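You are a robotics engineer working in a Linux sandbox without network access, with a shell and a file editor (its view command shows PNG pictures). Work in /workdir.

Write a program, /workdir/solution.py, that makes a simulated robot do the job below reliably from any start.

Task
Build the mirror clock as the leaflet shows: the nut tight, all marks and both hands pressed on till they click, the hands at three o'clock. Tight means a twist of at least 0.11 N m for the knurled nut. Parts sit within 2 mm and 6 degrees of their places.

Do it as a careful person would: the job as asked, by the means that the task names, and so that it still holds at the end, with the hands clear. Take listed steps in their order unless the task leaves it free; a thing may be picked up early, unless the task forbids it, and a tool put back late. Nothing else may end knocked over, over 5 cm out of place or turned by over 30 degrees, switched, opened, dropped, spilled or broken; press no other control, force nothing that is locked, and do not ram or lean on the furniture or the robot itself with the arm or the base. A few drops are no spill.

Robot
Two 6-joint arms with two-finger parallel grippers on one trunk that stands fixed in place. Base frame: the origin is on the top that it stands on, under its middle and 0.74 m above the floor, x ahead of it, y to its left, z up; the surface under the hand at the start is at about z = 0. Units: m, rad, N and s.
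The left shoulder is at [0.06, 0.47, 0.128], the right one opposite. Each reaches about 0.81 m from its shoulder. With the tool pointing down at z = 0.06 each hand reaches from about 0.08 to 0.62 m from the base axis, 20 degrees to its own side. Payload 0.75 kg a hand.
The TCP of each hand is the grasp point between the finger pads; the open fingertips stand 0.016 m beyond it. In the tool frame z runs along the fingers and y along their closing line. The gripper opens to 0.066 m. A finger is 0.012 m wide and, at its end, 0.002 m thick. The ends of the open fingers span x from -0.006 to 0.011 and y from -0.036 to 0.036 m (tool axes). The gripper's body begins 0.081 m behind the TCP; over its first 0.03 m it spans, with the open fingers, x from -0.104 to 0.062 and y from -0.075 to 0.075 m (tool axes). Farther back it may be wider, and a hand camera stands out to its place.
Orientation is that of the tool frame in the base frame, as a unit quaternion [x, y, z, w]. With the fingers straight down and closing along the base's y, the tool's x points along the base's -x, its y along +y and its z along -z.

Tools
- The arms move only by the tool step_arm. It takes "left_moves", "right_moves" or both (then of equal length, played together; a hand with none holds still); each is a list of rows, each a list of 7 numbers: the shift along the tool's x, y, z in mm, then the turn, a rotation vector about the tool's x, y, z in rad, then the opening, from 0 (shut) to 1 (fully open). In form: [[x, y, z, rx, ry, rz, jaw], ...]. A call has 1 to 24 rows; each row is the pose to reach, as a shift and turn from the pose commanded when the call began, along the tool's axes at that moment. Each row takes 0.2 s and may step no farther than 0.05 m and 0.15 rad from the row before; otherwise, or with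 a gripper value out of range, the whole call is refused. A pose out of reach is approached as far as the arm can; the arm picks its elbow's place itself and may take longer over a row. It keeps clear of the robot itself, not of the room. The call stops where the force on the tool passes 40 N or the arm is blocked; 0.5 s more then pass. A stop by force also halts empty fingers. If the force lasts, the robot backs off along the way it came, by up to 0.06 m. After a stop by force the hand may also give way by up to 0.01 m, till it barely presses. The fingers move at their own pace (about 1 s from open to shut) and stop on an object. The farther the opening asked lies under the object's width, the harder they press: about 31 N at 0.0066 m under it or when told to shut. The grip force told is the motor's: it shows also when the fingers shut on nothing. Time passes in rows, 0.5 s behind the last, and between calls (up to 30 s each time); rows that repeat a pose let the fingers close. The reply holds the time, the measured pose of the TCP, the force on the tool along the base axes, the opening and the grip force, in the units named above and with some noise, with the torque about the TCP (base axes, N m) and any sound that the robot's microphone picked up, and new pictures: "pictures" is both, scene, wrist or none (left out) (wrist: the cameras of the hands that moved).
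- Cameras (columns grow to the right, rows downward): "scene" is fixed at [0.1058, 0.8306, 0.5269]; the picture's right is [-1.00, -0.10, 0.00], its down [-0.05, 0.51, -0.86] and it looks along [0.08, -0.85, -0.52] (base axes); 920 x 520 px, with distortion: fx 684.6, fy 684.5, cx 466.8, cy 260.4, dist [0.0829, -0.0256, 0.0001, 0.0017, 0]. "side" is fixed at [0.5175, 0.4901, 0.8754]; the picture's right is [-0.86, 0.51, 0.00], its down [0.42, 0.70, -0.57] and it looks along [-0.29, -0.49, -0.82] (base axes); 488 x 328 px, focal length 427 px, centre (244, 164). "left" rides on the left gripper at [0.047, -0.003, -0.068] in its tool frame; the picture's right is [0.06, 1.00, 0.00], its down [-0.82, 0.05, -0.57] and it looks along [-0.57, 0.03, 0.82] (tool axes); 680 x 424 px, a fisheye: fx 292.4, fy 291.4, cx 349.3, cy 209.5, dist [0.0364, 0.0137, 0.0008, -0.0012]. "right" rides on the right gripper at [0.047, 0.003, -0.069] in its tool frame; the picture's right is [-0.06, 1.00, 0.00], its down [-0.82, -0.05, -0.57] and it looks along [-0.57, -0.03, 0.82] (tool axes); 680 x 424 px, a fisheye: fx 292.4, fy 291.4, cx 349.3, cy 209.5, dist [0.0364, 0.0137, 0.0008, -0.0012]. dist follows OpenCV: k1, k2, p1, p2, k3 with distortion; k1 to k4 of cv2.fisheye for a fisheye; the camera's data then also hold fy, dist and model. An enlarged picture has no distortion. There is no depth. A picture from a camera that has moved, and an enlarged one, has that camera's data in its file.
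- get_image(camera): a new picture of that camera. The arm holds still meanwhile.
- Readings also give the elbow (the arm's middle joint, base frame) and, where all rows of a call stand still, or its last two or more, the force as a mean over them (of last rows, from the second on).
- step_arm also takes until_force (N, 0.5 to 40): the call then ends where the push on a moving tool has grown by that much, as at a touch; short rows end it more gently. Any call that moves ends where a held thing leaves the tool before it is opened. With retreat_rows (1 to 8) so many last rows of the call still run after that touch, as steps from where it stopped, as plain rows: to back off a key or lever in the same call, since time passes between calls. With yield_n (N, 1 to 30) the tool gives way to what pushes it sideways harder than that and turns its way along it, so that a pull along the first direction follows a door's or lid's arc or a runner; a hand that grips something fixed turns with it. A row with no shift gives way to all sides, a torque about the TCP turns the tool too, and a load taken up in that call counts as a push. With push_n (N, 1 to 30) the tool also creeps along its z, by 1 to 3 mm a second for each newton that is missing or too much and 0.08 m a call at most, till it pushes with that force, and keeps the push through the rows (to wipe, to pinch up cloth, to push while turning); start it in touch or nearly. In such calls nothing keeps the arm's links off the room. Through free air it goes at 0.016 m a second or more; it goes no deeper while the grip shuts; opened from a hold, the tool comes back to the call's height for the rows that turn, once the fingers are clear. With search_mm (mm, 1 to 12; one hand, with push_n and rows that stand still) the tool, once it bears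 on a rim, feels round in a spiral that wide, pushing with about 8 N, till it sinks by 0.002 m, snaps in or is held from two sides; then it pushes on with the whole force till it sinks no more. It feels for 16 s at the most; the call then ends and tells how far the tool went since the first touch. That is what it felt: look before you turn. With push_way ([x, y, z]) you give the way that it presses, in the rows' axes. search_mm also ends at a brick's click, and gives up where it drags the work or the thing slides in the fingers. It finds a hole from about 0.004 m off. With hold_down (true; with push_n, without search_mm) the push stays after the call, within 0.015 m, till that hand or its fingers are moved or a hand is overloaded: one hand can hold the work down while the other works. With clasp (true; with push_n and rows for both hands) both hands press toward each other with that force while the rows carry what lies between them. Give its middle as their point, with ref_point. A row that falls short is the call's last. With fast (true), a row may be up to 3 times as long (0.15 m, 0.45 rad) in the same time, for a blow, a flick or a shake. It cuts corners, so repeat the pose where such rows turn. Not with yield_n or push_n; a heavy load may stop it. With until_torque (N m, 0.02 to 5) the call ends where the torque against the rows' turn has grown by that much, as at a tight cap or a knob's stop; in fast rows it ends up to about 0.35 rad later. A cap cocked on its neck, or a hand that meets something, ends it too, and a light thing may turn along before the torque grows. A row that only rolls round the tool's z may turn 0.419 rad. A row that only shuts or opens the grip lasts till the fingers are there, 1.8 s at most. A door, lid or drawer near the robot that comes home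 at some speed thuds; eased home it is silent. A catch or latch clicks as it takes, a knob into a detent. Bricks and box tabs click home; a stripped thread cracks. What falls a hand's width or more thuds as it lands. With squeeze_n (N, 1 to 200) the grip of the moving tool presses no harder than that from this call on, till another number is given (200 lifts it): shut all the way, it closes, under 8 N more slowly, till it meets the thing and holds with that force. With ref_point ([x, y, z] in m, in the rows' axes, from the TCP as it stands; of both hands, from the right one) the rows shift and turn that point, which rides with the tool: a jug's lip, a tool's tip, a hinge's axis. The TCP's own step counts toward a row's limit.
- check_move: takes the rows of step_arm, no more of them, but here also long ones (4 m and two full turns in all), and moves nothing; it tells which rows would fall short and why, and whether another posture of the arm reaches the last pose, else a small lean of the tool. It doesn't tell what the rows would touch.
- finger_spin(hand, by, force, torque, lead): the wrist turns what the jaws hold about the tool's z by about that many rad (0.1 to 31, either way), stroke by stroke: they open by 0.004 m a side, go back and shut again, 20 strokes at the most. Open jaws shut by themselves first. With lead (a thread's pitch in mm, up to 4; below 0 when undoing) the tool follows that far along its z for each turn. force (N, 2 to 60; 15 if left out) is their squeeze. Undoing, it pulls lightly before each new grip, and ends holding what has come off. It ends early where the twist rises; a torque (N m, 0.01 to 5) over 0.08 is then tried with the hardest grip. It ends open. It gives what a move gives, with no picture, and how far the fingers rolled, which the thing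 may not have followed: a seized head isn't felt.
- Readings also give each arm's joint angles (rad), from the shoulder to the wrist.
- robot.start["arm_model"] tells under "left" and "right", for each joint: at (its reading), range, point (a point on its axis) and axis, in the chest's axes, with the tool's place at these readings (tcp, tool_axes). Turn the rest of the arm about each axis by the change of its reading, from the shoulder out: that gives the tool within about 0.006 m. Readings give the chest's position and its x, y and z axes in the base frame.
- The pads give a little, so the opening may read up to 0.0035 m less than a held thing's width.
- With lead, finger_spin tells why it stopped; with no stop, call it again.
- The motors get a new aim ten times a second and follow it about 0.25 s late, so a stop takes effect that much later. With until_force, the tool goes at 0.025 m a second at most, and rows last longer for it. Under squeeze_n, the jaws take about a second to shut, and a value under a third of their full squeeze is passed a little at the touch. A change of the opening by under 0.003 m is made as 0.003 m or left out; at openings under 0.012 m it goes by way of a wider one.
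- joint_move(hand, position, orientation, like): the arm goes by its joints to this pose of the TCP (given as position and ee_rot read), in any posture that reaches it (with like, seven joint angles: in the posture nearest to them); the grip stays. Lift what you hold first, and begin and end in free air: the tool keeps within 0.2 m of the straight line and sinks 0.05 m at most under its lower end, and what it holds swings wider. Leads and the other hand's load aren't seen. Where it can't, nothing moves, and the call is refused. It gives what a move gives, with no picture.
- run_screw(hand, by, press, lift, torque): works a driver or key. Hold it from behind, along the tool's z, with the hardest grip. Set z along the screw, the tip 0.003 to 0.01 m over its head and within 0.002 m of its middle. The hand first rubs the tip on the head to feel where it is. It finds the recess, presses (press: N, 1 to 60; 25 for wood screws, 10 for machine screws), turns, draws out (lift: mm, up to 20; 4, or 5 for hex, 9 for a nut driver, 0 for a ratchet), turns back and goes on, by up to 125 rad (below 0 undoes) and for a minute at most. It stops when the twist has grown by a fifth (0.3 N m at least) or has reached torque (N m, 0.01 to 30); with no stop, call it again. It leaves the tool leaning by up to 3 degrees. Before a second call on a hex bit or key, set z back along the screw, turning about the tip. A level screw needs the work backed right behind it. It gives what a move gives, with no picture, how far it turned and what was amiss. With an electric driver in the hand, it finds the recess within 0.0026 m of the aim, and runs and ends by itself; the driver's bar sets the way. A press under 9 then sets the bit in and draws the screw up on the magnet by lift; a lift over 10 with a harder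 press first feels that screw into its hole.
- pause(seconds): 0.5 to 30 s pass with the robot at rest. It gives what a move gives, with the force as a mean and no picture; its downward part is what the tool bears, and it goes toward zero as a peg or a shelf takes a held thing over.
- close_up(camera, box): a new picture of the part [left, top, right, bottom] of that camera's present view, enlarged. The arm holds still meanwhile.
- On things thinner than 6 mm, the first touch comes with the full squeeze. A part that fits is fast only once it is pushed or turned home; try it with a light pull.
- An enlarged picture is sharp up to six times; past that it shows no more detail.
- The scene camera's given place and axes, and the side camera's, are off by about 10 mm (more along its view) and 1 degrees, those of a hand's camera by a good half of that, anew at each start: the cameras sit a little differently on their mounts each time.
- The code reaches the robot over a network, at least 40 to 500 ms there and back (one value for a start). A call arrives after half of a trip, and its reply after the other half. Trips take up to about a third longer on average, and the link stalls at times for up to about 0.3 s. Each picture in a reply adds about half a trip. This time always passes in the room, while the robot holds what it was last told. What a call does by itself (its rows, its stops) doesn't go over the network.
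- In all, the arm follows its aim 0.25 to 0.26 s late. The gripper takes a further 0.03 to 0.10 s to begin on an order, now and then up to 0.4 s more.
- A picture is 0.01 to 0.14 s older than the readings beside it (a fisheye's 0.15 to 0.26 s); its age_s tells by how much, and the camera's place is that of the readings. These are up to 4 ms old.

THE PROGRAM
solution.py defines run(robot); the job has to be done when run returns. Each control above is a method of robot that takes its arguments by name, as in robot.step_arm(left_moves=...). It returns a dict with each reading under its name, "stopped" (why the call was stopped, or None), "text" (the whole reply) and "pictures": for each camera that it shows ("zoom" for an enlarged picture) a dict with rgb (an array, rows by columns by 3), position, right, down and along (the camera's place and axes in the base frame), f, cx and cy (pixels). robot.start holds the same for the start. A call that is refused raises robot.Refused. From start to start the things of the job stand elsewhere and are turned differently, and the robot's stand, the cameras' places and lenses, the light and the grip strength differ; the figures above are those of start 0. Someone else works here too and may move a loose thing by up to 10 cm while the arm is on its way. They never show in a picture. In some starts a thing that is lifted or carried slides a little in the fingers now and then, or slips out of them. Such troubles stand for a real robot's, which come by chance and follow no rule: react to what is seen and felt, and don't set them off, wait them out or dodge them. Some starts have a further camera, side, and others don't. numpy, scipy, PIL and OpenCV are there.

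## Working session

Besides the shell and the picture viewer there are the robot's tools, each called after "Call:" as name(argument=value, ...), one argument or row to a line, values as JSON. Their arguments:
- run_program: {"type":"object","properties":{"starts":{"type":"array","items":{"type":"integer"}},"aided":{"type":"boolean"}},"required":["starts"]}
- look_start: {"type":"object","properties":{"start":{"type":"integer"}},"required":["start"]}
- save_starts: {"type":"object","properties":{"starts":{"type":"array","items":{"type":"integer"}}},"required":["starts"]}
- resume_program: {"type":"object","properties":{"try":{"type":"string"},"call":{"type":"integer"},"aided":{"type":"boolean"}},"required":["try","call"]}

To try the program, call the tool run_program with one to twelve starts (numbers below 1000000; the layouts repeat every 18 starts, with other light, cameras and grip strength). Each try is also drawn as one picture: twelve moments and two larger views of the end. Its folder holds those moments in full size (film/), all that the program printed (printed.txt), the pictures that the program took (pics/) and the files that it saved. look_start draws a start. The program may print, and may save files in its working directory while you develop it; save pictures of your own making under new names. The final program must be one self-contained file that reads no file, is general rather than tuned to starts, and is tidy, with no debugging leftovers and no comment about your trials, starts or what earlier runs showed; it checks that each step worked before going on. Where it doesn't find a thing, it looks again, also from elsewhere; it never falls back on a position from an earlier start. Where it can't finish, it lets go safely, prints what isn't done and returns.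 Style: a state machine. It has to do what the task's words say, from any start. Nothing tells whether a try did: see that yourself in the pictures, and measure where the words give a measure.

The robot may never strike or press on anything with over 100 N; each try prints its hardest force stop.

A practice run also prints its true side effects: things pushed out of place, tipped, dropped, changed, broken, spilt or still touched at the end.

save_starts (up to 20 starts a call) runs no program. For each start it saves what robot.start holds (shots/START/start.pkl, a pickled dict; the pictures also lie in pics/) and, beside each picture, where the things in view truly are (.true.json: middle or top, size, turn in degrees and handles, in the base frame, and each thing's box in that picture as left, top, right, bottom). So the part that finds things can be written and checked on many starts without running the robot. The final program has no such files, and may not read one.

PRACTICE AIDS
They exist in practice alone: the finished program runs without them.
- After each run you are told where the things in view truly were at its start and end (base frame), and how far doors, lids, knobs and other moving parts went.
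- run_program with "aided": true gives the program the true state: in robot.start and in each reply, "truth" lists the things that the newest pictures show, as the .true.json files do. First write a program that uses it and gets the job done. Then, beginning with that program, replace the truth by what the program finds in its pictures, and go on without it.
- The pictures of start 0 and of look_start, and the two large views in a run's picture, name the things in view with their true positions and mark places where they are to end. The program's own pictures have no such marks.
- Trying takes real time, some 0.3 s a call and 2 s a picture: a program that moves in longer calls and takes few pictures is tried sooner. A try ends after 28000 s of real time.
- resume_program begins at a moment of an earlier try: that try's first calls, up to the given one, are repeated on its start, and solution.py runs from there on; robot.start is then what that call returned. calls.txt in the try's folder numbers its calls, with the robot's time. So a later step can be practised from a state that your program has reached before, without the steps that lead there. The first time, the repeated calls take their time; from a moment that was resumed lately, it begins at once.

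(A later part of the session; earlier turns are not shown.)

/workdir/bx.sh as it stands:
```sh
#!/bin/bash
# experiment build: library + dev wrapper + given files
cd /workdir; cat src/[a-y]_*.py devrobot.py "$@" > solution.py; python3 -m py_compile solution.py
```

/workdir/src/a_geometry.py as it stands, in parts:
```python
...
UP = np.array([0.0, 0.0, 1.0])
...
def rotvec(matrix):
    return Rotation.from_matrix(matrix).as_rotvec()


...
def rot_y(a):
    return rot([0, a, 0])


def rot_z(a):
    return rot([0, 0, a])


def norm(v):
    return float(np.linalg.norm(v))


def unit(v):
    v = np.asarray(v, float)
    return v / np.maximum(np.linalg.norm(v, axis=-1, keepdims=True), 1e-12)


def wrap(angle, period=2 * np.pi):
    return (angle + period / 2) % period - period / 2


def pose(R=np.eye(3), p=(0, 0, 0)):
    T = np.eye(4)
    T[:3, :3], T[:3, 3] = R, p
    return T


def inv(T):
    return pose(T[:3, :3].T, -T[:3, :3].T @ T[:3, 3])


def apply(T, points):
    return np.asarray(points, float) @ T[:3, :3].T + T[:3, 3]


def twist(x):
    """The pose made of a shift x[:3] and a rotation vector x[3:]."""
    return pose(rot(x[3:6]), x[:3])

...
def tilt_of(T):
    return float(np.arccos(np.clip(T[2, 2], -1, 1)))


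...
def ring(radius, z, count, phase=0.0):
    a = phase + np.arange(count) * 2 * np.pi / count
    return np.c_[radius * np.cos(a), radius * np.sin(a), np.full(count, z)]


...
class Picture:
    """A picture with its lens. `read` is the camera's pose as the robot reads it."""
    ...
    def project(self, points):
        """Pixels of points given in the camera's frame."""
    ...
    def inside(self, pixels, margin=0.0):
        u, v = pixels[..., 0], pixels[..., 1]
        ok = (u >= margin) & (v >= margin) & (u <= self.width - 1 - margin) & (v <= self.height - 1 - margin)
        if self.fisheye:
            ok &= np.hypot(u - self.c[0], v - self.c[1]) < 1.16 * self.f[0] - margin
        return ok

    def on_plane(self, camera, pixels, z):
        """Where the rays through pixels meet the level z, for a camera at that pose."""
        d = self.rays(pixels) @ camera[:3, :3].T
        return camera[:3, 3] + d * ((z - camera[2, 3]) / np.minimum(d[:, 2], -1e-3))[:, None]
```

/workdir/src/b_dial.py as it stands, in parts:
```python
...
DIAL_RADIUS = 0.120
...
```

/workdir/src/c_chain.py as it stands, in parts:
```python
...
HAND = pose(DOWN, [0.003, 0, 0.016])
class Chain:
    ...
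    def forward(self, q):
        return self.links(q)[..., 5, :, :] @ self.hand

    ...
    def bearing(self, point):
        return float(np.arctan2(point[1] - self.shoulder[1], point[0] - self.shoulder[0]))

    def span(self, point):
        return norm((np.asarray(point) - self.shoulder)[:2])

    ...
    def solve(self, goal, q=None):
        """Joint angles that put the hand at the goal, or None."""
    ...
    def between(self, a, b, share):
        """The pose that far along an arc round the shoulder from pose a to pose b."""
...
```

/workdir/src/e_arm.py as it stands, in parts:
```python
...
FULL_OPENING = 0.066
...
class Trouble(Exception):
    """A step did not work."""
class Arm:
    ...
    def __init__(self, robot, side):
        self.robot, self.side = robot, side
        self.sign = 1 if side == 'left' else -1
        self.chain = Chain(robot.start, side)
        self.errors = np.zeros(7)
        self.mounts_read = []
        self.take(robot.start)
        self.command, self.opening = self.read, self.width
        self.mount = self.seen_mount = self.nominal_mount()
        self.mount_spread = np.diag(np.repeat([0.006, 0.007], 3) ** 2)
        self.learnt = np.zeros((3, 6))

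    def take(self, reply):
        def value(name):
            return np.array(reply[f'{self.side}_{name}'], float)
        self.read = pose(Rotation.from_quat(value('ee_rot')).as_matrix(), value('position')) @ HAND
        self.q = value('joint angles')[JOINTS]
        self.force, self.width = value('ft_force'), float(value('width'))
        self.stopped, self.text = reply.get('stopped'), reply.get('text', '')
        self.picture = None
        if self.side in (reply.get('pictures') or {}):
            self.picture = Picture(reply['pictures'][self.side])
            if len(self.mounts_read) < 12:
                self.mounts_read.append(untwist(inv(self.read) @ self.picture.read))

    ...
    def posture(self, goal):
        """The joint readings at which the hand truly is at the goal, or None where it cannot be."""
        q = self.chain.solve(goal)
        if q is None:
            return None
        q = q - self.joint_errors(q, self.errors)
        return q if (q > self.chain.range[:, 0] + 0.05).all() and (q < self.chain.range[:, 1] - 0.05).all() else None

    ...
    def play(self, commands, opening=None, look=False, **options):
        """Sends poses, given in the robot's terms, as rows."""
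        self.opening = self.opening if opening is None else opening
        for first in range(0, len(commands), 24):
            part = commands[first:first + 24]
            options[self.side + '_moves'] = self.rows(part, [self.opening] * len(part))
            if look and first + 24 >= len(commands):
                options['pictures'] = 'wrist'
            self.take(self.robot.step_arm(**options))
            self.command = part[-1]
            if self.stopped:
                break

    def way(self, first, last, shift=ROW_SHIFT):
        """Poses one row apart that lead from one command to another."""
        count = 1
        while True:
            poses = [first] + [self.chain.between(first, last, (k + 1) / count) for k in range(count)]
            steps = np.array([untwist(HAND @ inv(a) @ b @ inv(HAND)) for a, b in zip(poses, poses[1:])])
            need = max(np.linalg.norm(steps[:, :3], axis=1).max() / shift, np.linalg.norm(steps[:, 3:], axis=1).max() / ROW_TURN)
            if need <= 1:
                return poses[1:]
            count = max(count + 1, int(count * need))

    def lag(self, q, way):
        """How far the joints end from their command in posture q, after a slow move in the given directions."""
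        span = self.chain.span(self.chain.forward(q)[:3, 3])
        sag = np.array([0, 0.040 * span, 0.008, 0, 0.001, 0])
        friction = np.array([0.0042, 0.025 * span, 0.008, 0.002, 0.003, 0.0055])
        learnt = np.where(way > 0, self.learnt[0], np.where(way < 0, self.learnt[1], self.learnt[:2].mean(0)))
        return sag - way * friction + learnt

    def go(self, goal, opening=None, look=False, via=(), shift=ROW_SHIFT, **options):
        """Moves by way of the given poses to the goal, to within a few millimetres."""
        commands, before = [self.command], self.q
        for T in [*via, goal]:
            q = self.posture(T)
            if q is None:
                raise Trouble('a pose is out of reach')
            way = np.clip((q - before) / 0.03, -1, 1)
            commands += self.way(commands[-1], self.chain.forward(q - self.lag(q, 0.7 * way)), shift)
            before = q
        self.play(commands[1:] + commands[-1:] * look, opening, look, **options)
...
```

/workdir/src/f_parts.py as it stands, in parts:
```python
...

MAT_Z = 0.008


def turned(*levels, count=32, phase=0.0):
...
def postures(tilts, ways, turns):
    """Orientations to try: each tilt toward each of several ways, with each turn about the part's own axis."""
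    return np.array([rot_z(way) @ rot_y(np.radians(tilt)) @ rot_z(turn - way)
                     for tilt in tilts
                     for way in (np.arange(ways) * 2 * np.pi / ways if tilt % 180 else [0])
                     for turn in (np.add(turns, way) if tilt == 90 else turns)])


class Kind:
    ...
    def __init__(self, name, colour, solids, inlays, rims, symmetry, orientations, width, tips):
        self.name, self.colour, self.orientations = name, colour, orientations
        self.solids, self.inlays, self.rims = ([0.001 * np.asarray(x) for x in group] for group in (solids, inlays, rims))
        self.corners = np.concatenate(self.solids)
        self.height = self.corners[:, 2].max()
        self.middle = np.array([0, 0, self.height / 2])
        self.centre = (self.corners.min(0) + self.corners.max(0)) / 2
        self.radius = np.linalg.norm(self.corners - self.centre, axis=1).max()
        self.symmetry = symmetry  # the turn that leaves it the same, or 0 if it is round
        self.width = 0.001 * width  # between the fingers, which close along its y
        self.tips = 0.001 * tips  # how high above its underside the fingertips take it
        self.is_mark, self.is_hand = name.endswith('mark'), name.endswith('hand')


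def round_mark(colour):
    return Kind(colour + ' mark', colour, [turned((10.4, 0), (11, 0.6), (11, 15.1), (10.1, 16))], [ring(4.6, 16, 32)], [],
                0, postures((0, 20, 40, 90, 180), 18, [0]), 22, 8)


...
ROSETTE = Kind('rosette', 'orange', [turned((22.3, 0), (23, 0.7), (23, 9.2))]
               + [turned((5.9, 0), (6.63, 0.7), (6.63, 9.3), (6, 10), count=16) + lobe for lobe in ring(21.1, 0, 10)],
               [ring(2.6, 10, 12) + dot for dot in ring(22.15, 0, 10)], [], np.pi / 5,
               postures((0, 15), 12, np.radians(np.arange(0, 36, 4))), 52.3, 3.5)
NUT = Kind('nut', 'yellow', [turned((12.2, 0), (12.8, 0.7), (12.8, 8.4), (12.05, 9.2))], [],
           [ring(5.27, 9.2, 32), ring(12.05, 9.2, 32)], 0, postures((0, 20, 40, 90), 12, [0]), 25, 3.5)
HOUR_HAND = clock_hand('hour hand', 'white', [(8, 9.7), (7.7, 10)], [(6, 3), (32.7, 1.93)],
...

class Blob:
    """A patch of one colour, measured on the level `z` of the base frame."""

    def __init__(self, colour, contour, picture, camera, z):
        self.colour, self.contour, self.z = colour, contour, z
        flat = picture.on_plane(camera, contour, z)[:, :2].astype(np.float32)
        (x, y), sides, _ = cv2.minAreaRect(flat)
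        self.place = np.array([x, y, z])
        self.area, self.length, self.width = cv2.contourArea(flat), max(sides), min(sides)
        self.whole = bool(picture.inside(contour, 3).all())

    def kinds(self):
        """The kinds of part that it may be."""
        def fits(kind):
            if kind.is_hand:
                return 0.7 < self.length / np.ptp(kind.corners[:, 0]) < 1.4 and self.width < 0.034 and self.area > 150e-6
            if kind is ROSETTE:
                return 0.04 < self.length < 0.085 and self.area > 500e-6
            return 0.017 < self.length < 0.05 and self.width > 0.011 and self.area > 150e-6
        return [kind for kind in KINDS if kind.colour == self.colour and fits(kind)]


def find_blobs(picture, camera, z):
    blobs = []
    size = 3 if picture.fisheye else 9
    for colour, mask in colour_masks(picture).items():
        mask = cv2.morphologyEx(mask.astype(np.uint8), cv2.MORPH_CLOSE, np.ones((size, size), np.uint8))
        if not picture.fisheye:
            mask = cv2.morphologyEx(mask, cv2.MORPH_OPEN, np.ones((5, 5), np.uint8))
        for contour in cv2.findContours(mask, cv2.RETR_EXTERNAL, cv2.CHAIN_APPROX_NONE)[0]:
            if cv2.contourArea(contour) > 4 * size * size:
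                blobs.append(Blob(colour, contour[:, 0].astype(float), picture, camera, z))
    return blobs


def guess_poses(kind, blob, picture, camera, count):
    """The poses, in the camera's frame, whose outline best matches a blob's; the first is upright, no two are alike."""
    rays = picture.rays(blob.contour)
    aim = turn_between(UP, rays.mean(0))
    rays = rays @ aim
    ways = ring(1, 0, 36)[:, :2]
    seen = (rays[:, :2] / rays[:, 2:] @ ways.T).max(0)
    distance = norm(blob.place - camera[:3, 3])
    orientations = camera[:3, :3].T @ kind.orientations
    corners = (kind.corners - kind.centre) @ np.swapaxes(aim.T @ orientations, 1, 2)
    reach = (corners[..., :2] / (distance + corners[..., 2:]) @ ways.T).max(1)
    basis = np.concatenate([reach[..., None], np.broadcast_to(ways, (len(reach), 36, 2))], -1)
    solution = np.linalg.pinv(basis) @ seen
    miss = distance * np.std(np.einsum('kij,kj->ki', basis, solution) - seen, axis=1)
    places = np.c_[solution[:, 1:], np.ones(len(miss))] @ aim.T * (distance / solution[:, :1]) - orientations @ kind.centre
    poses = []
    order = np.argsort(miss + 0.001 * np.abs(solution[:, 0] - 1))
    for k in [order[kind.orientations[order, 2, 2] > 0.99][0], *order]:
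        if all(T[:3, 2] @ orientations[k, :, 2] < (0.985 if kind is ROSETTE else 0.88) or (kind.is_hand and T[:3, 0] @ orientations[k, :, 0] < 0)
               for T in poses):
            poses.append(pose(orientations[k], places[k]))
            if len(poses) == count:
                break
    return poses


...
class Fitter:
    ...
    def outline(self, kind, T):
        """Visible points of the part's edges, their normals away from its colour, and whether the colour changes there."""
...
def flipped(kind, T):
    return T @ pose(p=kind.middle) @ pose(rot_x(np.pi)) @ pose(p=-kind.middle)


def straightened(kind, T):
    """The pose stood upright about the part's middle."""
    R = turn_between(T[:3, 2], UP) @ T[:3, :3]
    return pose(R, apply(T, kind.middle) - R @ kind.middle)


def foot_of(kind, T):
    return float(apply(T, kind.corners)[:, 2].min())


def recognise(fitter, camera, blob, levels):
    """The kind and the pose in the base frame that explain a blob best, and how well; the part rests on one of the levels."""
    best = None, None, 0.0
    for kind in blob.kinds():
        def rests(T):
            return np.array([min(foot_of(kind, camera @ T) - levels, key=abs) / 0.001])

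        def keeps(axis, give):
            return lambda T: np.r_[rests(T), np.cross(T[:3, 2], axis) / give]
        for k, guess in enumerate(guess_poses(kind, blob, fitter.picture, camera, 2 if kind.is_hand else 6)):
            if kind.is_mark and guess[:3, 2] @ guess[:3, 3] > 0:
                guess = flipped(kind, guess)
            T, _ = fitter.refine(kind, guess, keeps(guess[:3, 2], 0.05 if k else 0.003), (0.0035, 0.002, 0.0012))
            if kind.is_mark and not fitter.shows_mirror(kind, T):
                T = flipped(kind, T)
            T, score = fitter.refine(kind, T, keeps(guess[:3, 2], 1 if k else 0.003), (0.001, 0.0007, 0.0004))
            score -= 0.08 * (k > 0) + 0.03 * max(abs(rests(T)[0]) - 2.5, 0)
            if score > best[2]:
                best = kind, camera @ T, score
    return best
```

View /workdir/my/m.jpg

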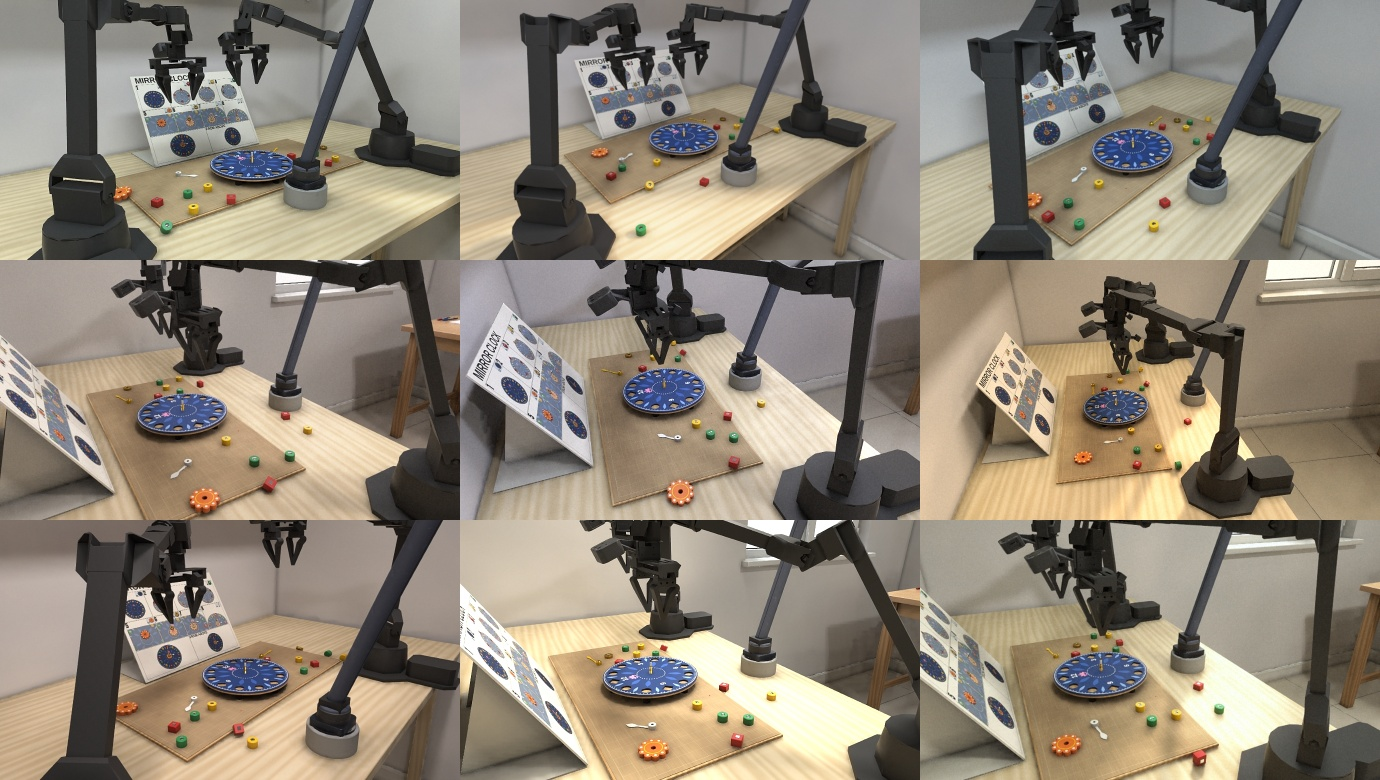

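```bash
cd /workdir
python3 - <<'E'
s=open('src/f_parts.py').read()
s=s.replace('''        self.symmetry = symmetry  # the turn that leaves it the same, or 0 if it is round
''','''        self.turns = np.array([pose(rot_z(a)) for a in np.arange(0, 6.28, symmetry)])  # those that leave it the same
''')
s=s.replace('''        self.is_mark, self.is_hand = name.endswith('mark'), name.endswith('hand')
''','''        self.is_mark, self.is_hand = name.endswith('mark'), name.endswith('hand')
        self.cloud = np.r_[self.corners[::3], np.linspace(self.middle, self.corners[self.corners[:, 0].argmax()], 12)]
''')
s=s.replace("                0, postures((0, 20, 40, 90, 180), 18, [0]), 22, 8)","                ROUND, postures((0, 20, 40, 90, 180), 18, [0]), 22, 8)")
s=s.replace("ring(12.05, 9.2, 32)], 0, postures","ring(12.05, 9.2, 32)], ROUND, postures")
s=s.replace("MAT_Z = 0.008\n","MAT_Z = 0.008\nROUND = np.pi / 18  # the step in which round parts are turned\n")
a=s.index("class Blob:"); b=s.index("    def kinds(self):")
s=s[:a]+'''class Blob:
    """A patch of one colour, measured as if it lay on the table, or on the dial where it is seen against that."""

    def __init__(self, colour, contour, picture, camera, dial):
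        self.colour, self.contour = colour, contour
        self.off_axis = norm(picture.on_plane(camera, contour, dial[2, 3] + 0.006).mean(0)[:2] - dial[:2, 3])
        z = dial[2, 3] + 0.006 if self.off_axis < DIAL_RADIUS else MAT_Z + 0.006
        self.outline = picture.on_plane(camera, contour, z)
        flat = self.outline[:, :2].astype(np.float32)
        (x, y), sides, _ = cv2.minAreaRect(flat)
        self.place = np.array([x, y, z])
        self.distance = norm(self.place - camera[:3, 3])
        self.area, self.length, self.width = cv2.contourArea(flat), max(sides), min(sides)
        self.whole = bool(picture.inside(contour, 3).all())

'''+s[b:]
s=s.replace("def find_blobs(picture, camera, z):\n","def find_blobs(picture, camera, dial):\n    \"\"\"The patches that may be parts.\"\"\"\n")
s=s.replace('''picture, camera, z))
    return blobs''','''picture, camera, dial))
    return [blob for blob in blobs if blob.kinds()]''')
s=s.replace("    distance = norm(blob.place - camera[:3, 3])\n","    distance = blob.distance\n")
s=s.replace('''            if score > best[2]:
                best = kind, camera @ T, score''','''            if kind is NUT and tilt_of(camera @ T) > np.pi / 2:
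                T = flipped(kind, T)
            if score > best[2]:
                best = kind, camera @ T, score''')
a=s.index("def straightened("); b=s.index("def foot_of(")
s=s[:a]+s[b:]
open('src/f_parts.py','w').write(s)

s=open('src/a_geometry.py').read()
s=s.replace('''def inv(T):
    return pose(T[:3, :3].T, -T[:3, :3].T @ T[:3, 3])
''','''def inv(T):
    return np.linalg.inv(T)


def lifted(T, height):
    return pose(p=height * UP) @ T


def near(a, b, distance, angle):
    return norm(a[:3, 3] - b[:3, 3]) < distance and norm(rotvec(a[:3, :3].T @ b[:3, :3])) < angle
''')
open('src/a_geometry.py','w').write(s)

s=open('src/e_arm.py').read()
s=s.replace('''        self.mounts_read = []
''','''        self.mounts_read = []
        self.clicked = self.synced = False
''')
s=s.replace('''        self.force, self.width = value('ft_force'), float(value('width'))
        self.stopped, self.text = reply.get('stopped'), reply.get('text', '')
''','''        self.width, self.stopped = float(value('width')), reply.get('stopped')
        self.clicked |= 'snap' in str(reply.get('heard'))
''')
s=s.replace('''            self.command = part[-1]
            if self.stopped:
                break
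''','''            self.command = part[-1]
            if self.stopped:
                self.command, self.synced = self.read, False
                if 'until_torque' in options:
                    return
                raise Trouble(f'the {self.side} arm was stopped ({self.stopped})')

    def sync(self):
        """Makes the command known again, as it is not at the start or after a stop."""
        if not self.synced:
            command = self.chain.forward(self.q - self.lag(self.q, np.zeros(6)))
            tool = command @ inv(HAND)
            self.take(self.robot.joint_move(hand=self.side, position=tool[:3, 3].tolist(),
                                            orientation=Rotation.from_matrix(tool[:3, :3]).as_quat().tolist(),
                                            like=np.insert(self.q, 2, 0.0).tolist()))
            self.command, self.synced = command, True

    def grip(self, opening):
        self.play([self.command], min(opening, FULL_OPENING))

    def photo(self):
        self.picture = Picture(self.robot.get_image(camera=self.side)['pictures'][self.side])
        return self.picture

    def zoom(self, point, half):
        """An enlarged picture of what lies within `half` of the point."""
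        whole = self.picture or self.photo()
        point = apply(inv(self.camera(whole)), point)
        reach = min(half * whole.f[0] / norm(point), whole.height / 2 - 2)
        middle = np.clip(whole.project(point), reach + 1, [whole.width - 1 - reach, whole.height - 1 - reach])
        box = [int(x) for x in (*(middle - reach), *(middle + reach))]
        return Picture(self.robot.close_up(camera=self.side, box=box)['pictures']['zoom'])
''')
s+='''
    def wiggle(self, radius):
        """Circles the fingertips and rocks them about their axis, by the wrist alone."""
        q = self.chain.solve(self.command, self.q)
        turns = 0.9 * np.arange(10)
        sizes = (radius / 0.2 + 0.003) * np.array([0.5, *[1] * 8, 0])
        changes = sizes[:, None] * np.c_[np.zeros((10, 3)), np.cos(turns), np.sin(turns), 3 * np.sin(1.7 * turns)]
        self.play(list(self.chain.forward(q + changes)))

    def roll(self, angle, step, **options):
        """Turns the hand about its axis by the last joint alone; counterclockwise is above 0."""
        q = self.chain.solve(self.command, self.q)
        angles = np.linspace(0, angle, int(abs(angle) / step) + 2)[1:] * np.sign(self.chain.axes[5, 2])
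        self.play(list(self.chain.forward(q + angles[:, None] * np.eye(6)[5])), **options)
'''
open('src/e_arm.py','w').write(s)
E
cat > src/g_plan.py <<'E'


# ---------------------------------------------------------------- planning

WRIST = np.array([0.003, 0, 0.216])  # in the hand frame
VIEW = pose(p=[-0.012, 0, 0.05])  # from a grasp to where the hand looks at it
TALL = 1.0
LEANS = np.array([pose(rot_y(a)) for a in np.linspace(-0.6, 0.6, 13)])
YAWS = np.array([pose(rot_z(a)) for a in np.arange(24) * np.pi / 12])
SPARE = 0.013  # by how much the fingers open beyond a part


def lattice(xs, ys, zs):
    return np.stack(np.meshgrid(xs, ys, zs), -1).reshape(-1, 3)


def hand_points(opening):
    """Points on the gripper in the hand frame; those of its body and camera are set low to leave them more room."""
    fingers = [lattice([-0.0065 - 0.3 * z, 0.0055 + 0.2 * z],
                       np.outer([-1, 1], [opening / 2, min(opening / 2 + 0.002 + 0.5 * z, 0.075)]).ravel(), [z])
               for z in (0, 0.005, 0.01, 0.018, 0.028, 0.04, 0.055, 0.075)]
    body = lattice(np.linspace(-0.062, 0.107, 9), np.linspace(-0.075, 0.075, 7), [0.088, 0.13])
    camera = lattice([-0.065, -0.045, -0.025], [-0.02, 0, 0.02], [0.062])
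    return np.concatenate([*fingers, body, camera, ring(0.035, 0, 8) + WRIST])


class Relief:
    """A height map of what stands on the table, made of convex shapes: each is some points and its top."""

    STEP, CORNER, SHAPE = 0.002, np.array([-0.3, -0.8]), (800, 550)
    TIGHT, WIDE = 0.002, 0.012

    def __init__(self, shapes):
        heights = np.zeros(self.SHAPE, np.float32)
        for points, top in sorted(shapes, key=lambda shape: shape[1]):
            cv2.fillConvexPoly(heights, cv2.convexHull(self.cells(points)), float(top))
        self.maps = {margin: cv2.dilate(heights, cv2.getStructuringElement(cv2.MORPH_ELLIPSE, (size, size)))
                     for margin in (self.TIGHT, self.WIDE) for size in [2 * round(margin / self.STEP) + 1]}

    def cells(self, points):
        return np.clip(np.round((points[:, :2] - self.CORNER) / self.STEP), 0, np.array(self.SHAPE[::-1]) - 1).astype(np.int32)

    def rise(self, points, margin):
        """How far the points have to rise to clear all low things, and whether a tall one is in their way."""
        x, y = self.cells(points).T
        heights = self.maps[margin][y, x]
        return float((np.where(heights < TALL, heights, 0) - points[:, 2]).max()), bool((heights >= TALL).any())

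    def crowding(self, arm, hand, points):
        """The cost of how near to other things the hand, with these points, and the forearm come in that pose."""
        wrist = apply(hand, WRIST)
        back = unit((arm.chain.shoulder - wrist) * [1, 1, 0])
        forearm = wrist + lattice(np.linspace(0, min(0.3, arm.chain.span(wrist) - 0.12), 9).clip(0), [-0.035, 0.035], [0]) \
            @ np.array([back, np.cross(UP, back), UP])
        points = np.r_[apply(hand, points), forearm]
        (tight, blocked), (wide, close) = self.rise(points, self.TIGHT), self.rise(points, self.WIDE)
        if blocked or arm.posture(hand) is None or arm.posture(lifted(hand, 0.03)) is None:
            return np.inf
        return (tight > 0) * (40 + 2000 * tight) + 3 * (wide > 0) + 5 * close


def strain(arm, hands):
    """How awkward each hand pose is for the arm; infinite where it is out of reach."""
    wrist = hands[..., :3, :3] @ WRIST + hands[..., :3, 3] - arm.chain.shoulder
    reach = np.linalg.norm(wrist + 0.03 * UP, axis=-1)
    tilt = np.arccos(np.clip(hands[..., 2, 2], -1, 1))
    heading = wrap(np.arctan2(hands[..., 1, 0], hands[..., 0, 0]) - np.arctan2(wrist[..., 1], wrist[..., 0]))
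    cost = (tilt / 0.3) ** 2 + (heading / 1.5) ** 2 + (np.maximum(reach - 0.55, 0) / 0.025) ** 2
    return np.where((reach < 0.597) & (np.abs(heading) < 2.85), cost, np.inf)


def cheapest(costs, surcharge):
    """The index of the least cost, where surcharge(index) adds what is slow to reckon; None if none is finite."""
    least, choice = np.inf, None
    for k in np.argsort(costs)[:600]:
        if costs[k] >= least:
            break
        total = costs[k] + surcharge(k)
        if total < least:
            least, choice = total, k
    return choice


def plan_view(arm, relief, point, dislike):
    """A pose from which the hand looks at the point; dislike(rays) is the cost of the directions toward the camera."""
    hands = (pose(p=point) @ YAWS[:, None] @ LEANS[1::2] @ VIEW).reshape(-1, 4, 4)
    hands = np.r_[hands, pose(p=point) @ YAWS @ VIEW]
    rays = unit((hands @ arm.mount)[:, :3, 3] - point)
    points = hand_points(FULL_OPENING)
    k = cheapest(strain(arm, hands) + dislike(rays), lambda k: relief.crowding(arm, hands[k], points))
    if k is None:
        raise Trouble('no pose to look from')
    return hands[k]


def grasps(kind, part, floor):
    """Hand poses that take the part, the width between the fingers in each, and how much the floor keeps each too high."""
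    depth = 0.004 if kind.is_mark else 0.003
    ways = [(turn[:3, 1], [0, 0, kind.tips + depth], kind.width) for turn in kind.turns]
    if kind.is_hand:
        ways.append((-ways[0][0], *ways[0][1:]))
    if kind.is_mark:
        ways += [(sense * UP, kind.middle, kind.height) for sense in (-1, 1)]
    hands, widths, lifts = [], [], []
    for axis, point, width in ways:
        across = part[:3, :3] @ axis
        if abs(across[2]) < 0.45:
            up = unit(UP - across[2] * across)
            leaning = pose(np.c_[np.cross(across, up), across, up], apply(part, point)) @ LEANS @ pose(p=-depth * UP)
            tips = lattice([-0.005, 0.005], [-(width + SPARE) / 2, (width + SPARE) / 2], [0])
            lift = np.maximum(floor + 0.0025 - (leaning[:, 2, :3] @ tips.T).min(1) - leaning[:, 2, 3], 0) / leaning[:, 2, 2]
            leaning[:, :3, 3] += lift[:, None] * leaning[:, :3, 2]
            hands.append(leaning)
            widths += [width] * len(lift)
            lifts.append(lift)
    if not hands:
        raise Trouble(f'the {kind.name} lies so that it cannot be taken')
    return np.concatenate(hands), np.array(widths), np.concatenate(lifts)


def seating(arm, kind, seat, helds):
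    """For each way of holding the part and each of its turns: the hand pose that seats it, and its cost."""
    hands = seat @ kind.turns @ inv(helds)[:, None]
    return hands, np.where(hands[..., 2, 2] > np.cos(0.42), strain(arm, hands), np.inf)


def landing(kind, helds):
    """For each way of holding the part and each lean of the hand: the cost of how it lands when it is let go."""
    tilt = np.arccos(np.clip((LEANS @ helds[:, None])[..., 2, 2], -1, 1))
    lying = np.where((np.abs(tilt - np.pi / 2) < 0.42) & kind.is_mark, 30 + ((tilt - np.pi / 2) / 0.2) ** 2, np.inf)
    return np.where(tilt < 0.65, (tilt / 0.22) ** 2, lying)


def plan_grasp(arm, relief, kind, part, floor, seat, shunned):
    """The hand pose that takes the part so that it can be seated, or else set down well, and the width it takes."""
    hands, widths, lifts = grasps(kind, part, floor)
    helds = inv(hands) @ part
    direct = seating(arm, kind, seat, helds)[1].min(1)
    indirect = 9 + (landing(kind, helds) + (np.arccos(LEANS[:, 2, 2]) / 0.3) ** 2).min(1)
    costs = strain(arm, hands) + np.minimum(direct, indirect) + (lifts / 0.0015) ** 2 + (hands[:, 2, 1] / 0.12) ** 2
    if kind is ROSETTE:
        costs += (helds[:, 0, 2] / 0.1) ** 2
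    for hand in shunned:
        costs += 15 * (np.einsum('kij,ij->k', hands[:, :3, :3], hand[:3, :3]) > 1 + 2 * np.cos(0.35))
    k = cheapest(costs, lambda k: relief.crowding(arm, hands[k], hand_points(widths[k] + SPARE))
                 + relief.crowding(arm, hands[k] @ VIEW, hand_points(FULL_OPENING)))
    if k is None:
        raise Trouble(f'the {kind.name} is out of reach')
    return hands[k], widths[k]


def plan_seating(arm, relief, kind, seat, held):
    """The hand pose in which the held part sits at its seat, or None if there is no good one."""
    hands, costs = (x[0] for x in seating(arm, kind, seat, held[None]))
    costs = costs + 0.1 * np.linalg.norm(hands[:, :3, :3] - arm.hand[:3, :3], axis=(1, 2))
    points = hand_points(kind.width + SPARE)
    k = cheapest(costs, lambda k: relief.crowding(arm, lifted(hands[k], 0.003), points))
    return None if k is None else hands[k]


def plan_spot(arm, relief, kind, held, dial, next_arm):
    """A hand pose in which the held part rests on the dial's free face, where the next arm can take it."""
    parts = LEANS @ held
    leans = LEANS.copy()
    leans[:, :2, 3] = -(parts[:, :3, :3] @ kind.middle + parts[:, :3, 3])[:, :2]
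    leans[:, 2, 3] = [-foot_of(kind, part) for part in parts]
    spots = np.array([pose(p=p) for p in apply(dial, np.r_[ring(0.046, 0, 12), ring(0.058, 0, 12)])])
    hands = spots[:, None, None] @ YAWS[:, None] @ leans
    far = np.array([max(next_arm.chain.span(spot[:3, 3]) - 0.45, 0) / 0.04 for spot in spots])
    costs = (strain(arm, hands) + landing(kind, held[None])[0] + far[:, None, None] ** 2).ravel()
    hands = hands.reshape(-1, 4, 4)
    points = np.r_[hand_points(arm.width + SPARE), apply(held, kind.cloud)]
    k = cheapest(costs, lambda k: relief.crowding(arm, lifted(hands[k], 0.002), points))
    if k is None:
        raise Trouble(f'no place to set the {kind.name} down')
    return hands[k]


def plan_path(arm, relief, goal, points):
    """Poses by which the hand, with these points, gets to the goal: as low as is safe, and round tall things."""
    chain, start = arm.chain, arm.hand
    if near(start, goal, 0.008, 0.15):
        return []
    free = [*(chain.shoulder + rot_z(-0.75 * arm.sign) @ [0.3, 0, 0])[:2], 0.1]
    turned_to = [pose(rot_z(chain.bearing(free) - chain.bearing(T[:3, 3])) @ T[:3, :3], free) for T in (start, goal)]
    best = None
    for stops in ([], turned_to[1:], turned_to[:1], turned_to):
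        poses = [start]
        for a, b in zip([start, *stops], [*stops, goal]):
            count = 1 + int(max(norm(a[:3, 3] - b[:3, 3]) / 0.025, abs(chain.heading(a) - chain.heading(b)) / 0.13))
            poses += [chain.between(a, b, (k + 1) / count) for k in range(count)]
        faults = sum(relief.rise(apply(T, points), relief.TIGHT)[1] for T in poses) + 0.5 * len(stops)
        if best is None or faults < best[0]:
            best = faults, poses
        if faults < 1:
            break
    poses = best[1]
    needs = np.array([T[2, 3] + max(relief.rise(apply(T, points), relief.WIDE)[0] + 0.01, 0) for T in poses])
    needs = np.max([needs, np.r_[needs[1:], 0], np.r_[0, needs[:-1]]], 0)
    heights = np.minimum(np.maximum.accumulate(needs), np.maximum.accumulate(needs[::-1])[::-1])
    poses = [lifted(T, z - T[2, 3]) for T, z in zip(poses, heights)]
    return [T for T in poses if arm.posture(T) is not None]
E
grep -n "heard" runs/011_start12/log.txt | head -3; grep -n "snap" runs/011_start12/log.txt | head -3; grep -n "torque" runs/011_start12/log.txt | tail -4 | cut -c1-330
```

```text
235:  [169 step_ l t271 n3]  [202.9  -3.8  79. ] F [2.1, -7.4, 12.2] w 0.0154 32.8  ['heard: snap']
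235:  [169 step_ l t271 n3]  [202.9  -3.8  79. ] F [2.1, -7.4, 12.2] w 0.0154 32.8  ['heard: snap']
139:  [97 step_ r t164 n14] {'until_torque': 0.14} [205.6 -10.1  64.9] F [0.6, 1.9, 6.6] w 0.0242 32.9  
150:  [105 step_ r t179 n14] {'until_torque': 0.14} [205.7 -12.7  65.6] F [0.0, 1.4, 8.3] w 0.0242 33.3  
162:  [114 step_ r t196 n14] {'until_torque': 0.14} [205.6 -11.1  64.3] F [0.4, 1.6, 5.6] w 0.0238 32.9  
174:  [123 step_ r t211 n14] {'until_torque': 0.14} [209.9 -20.2  63.9] F [-0.1, 0.7, 0.4] w 0.0 25.4 stopped in row 6 (right hand): the held thing left the tool; the commanded pose is now the measured one ['stopped in row 6 (right hand): the held thing left the tool; the commanded pose is now the measured one']
```

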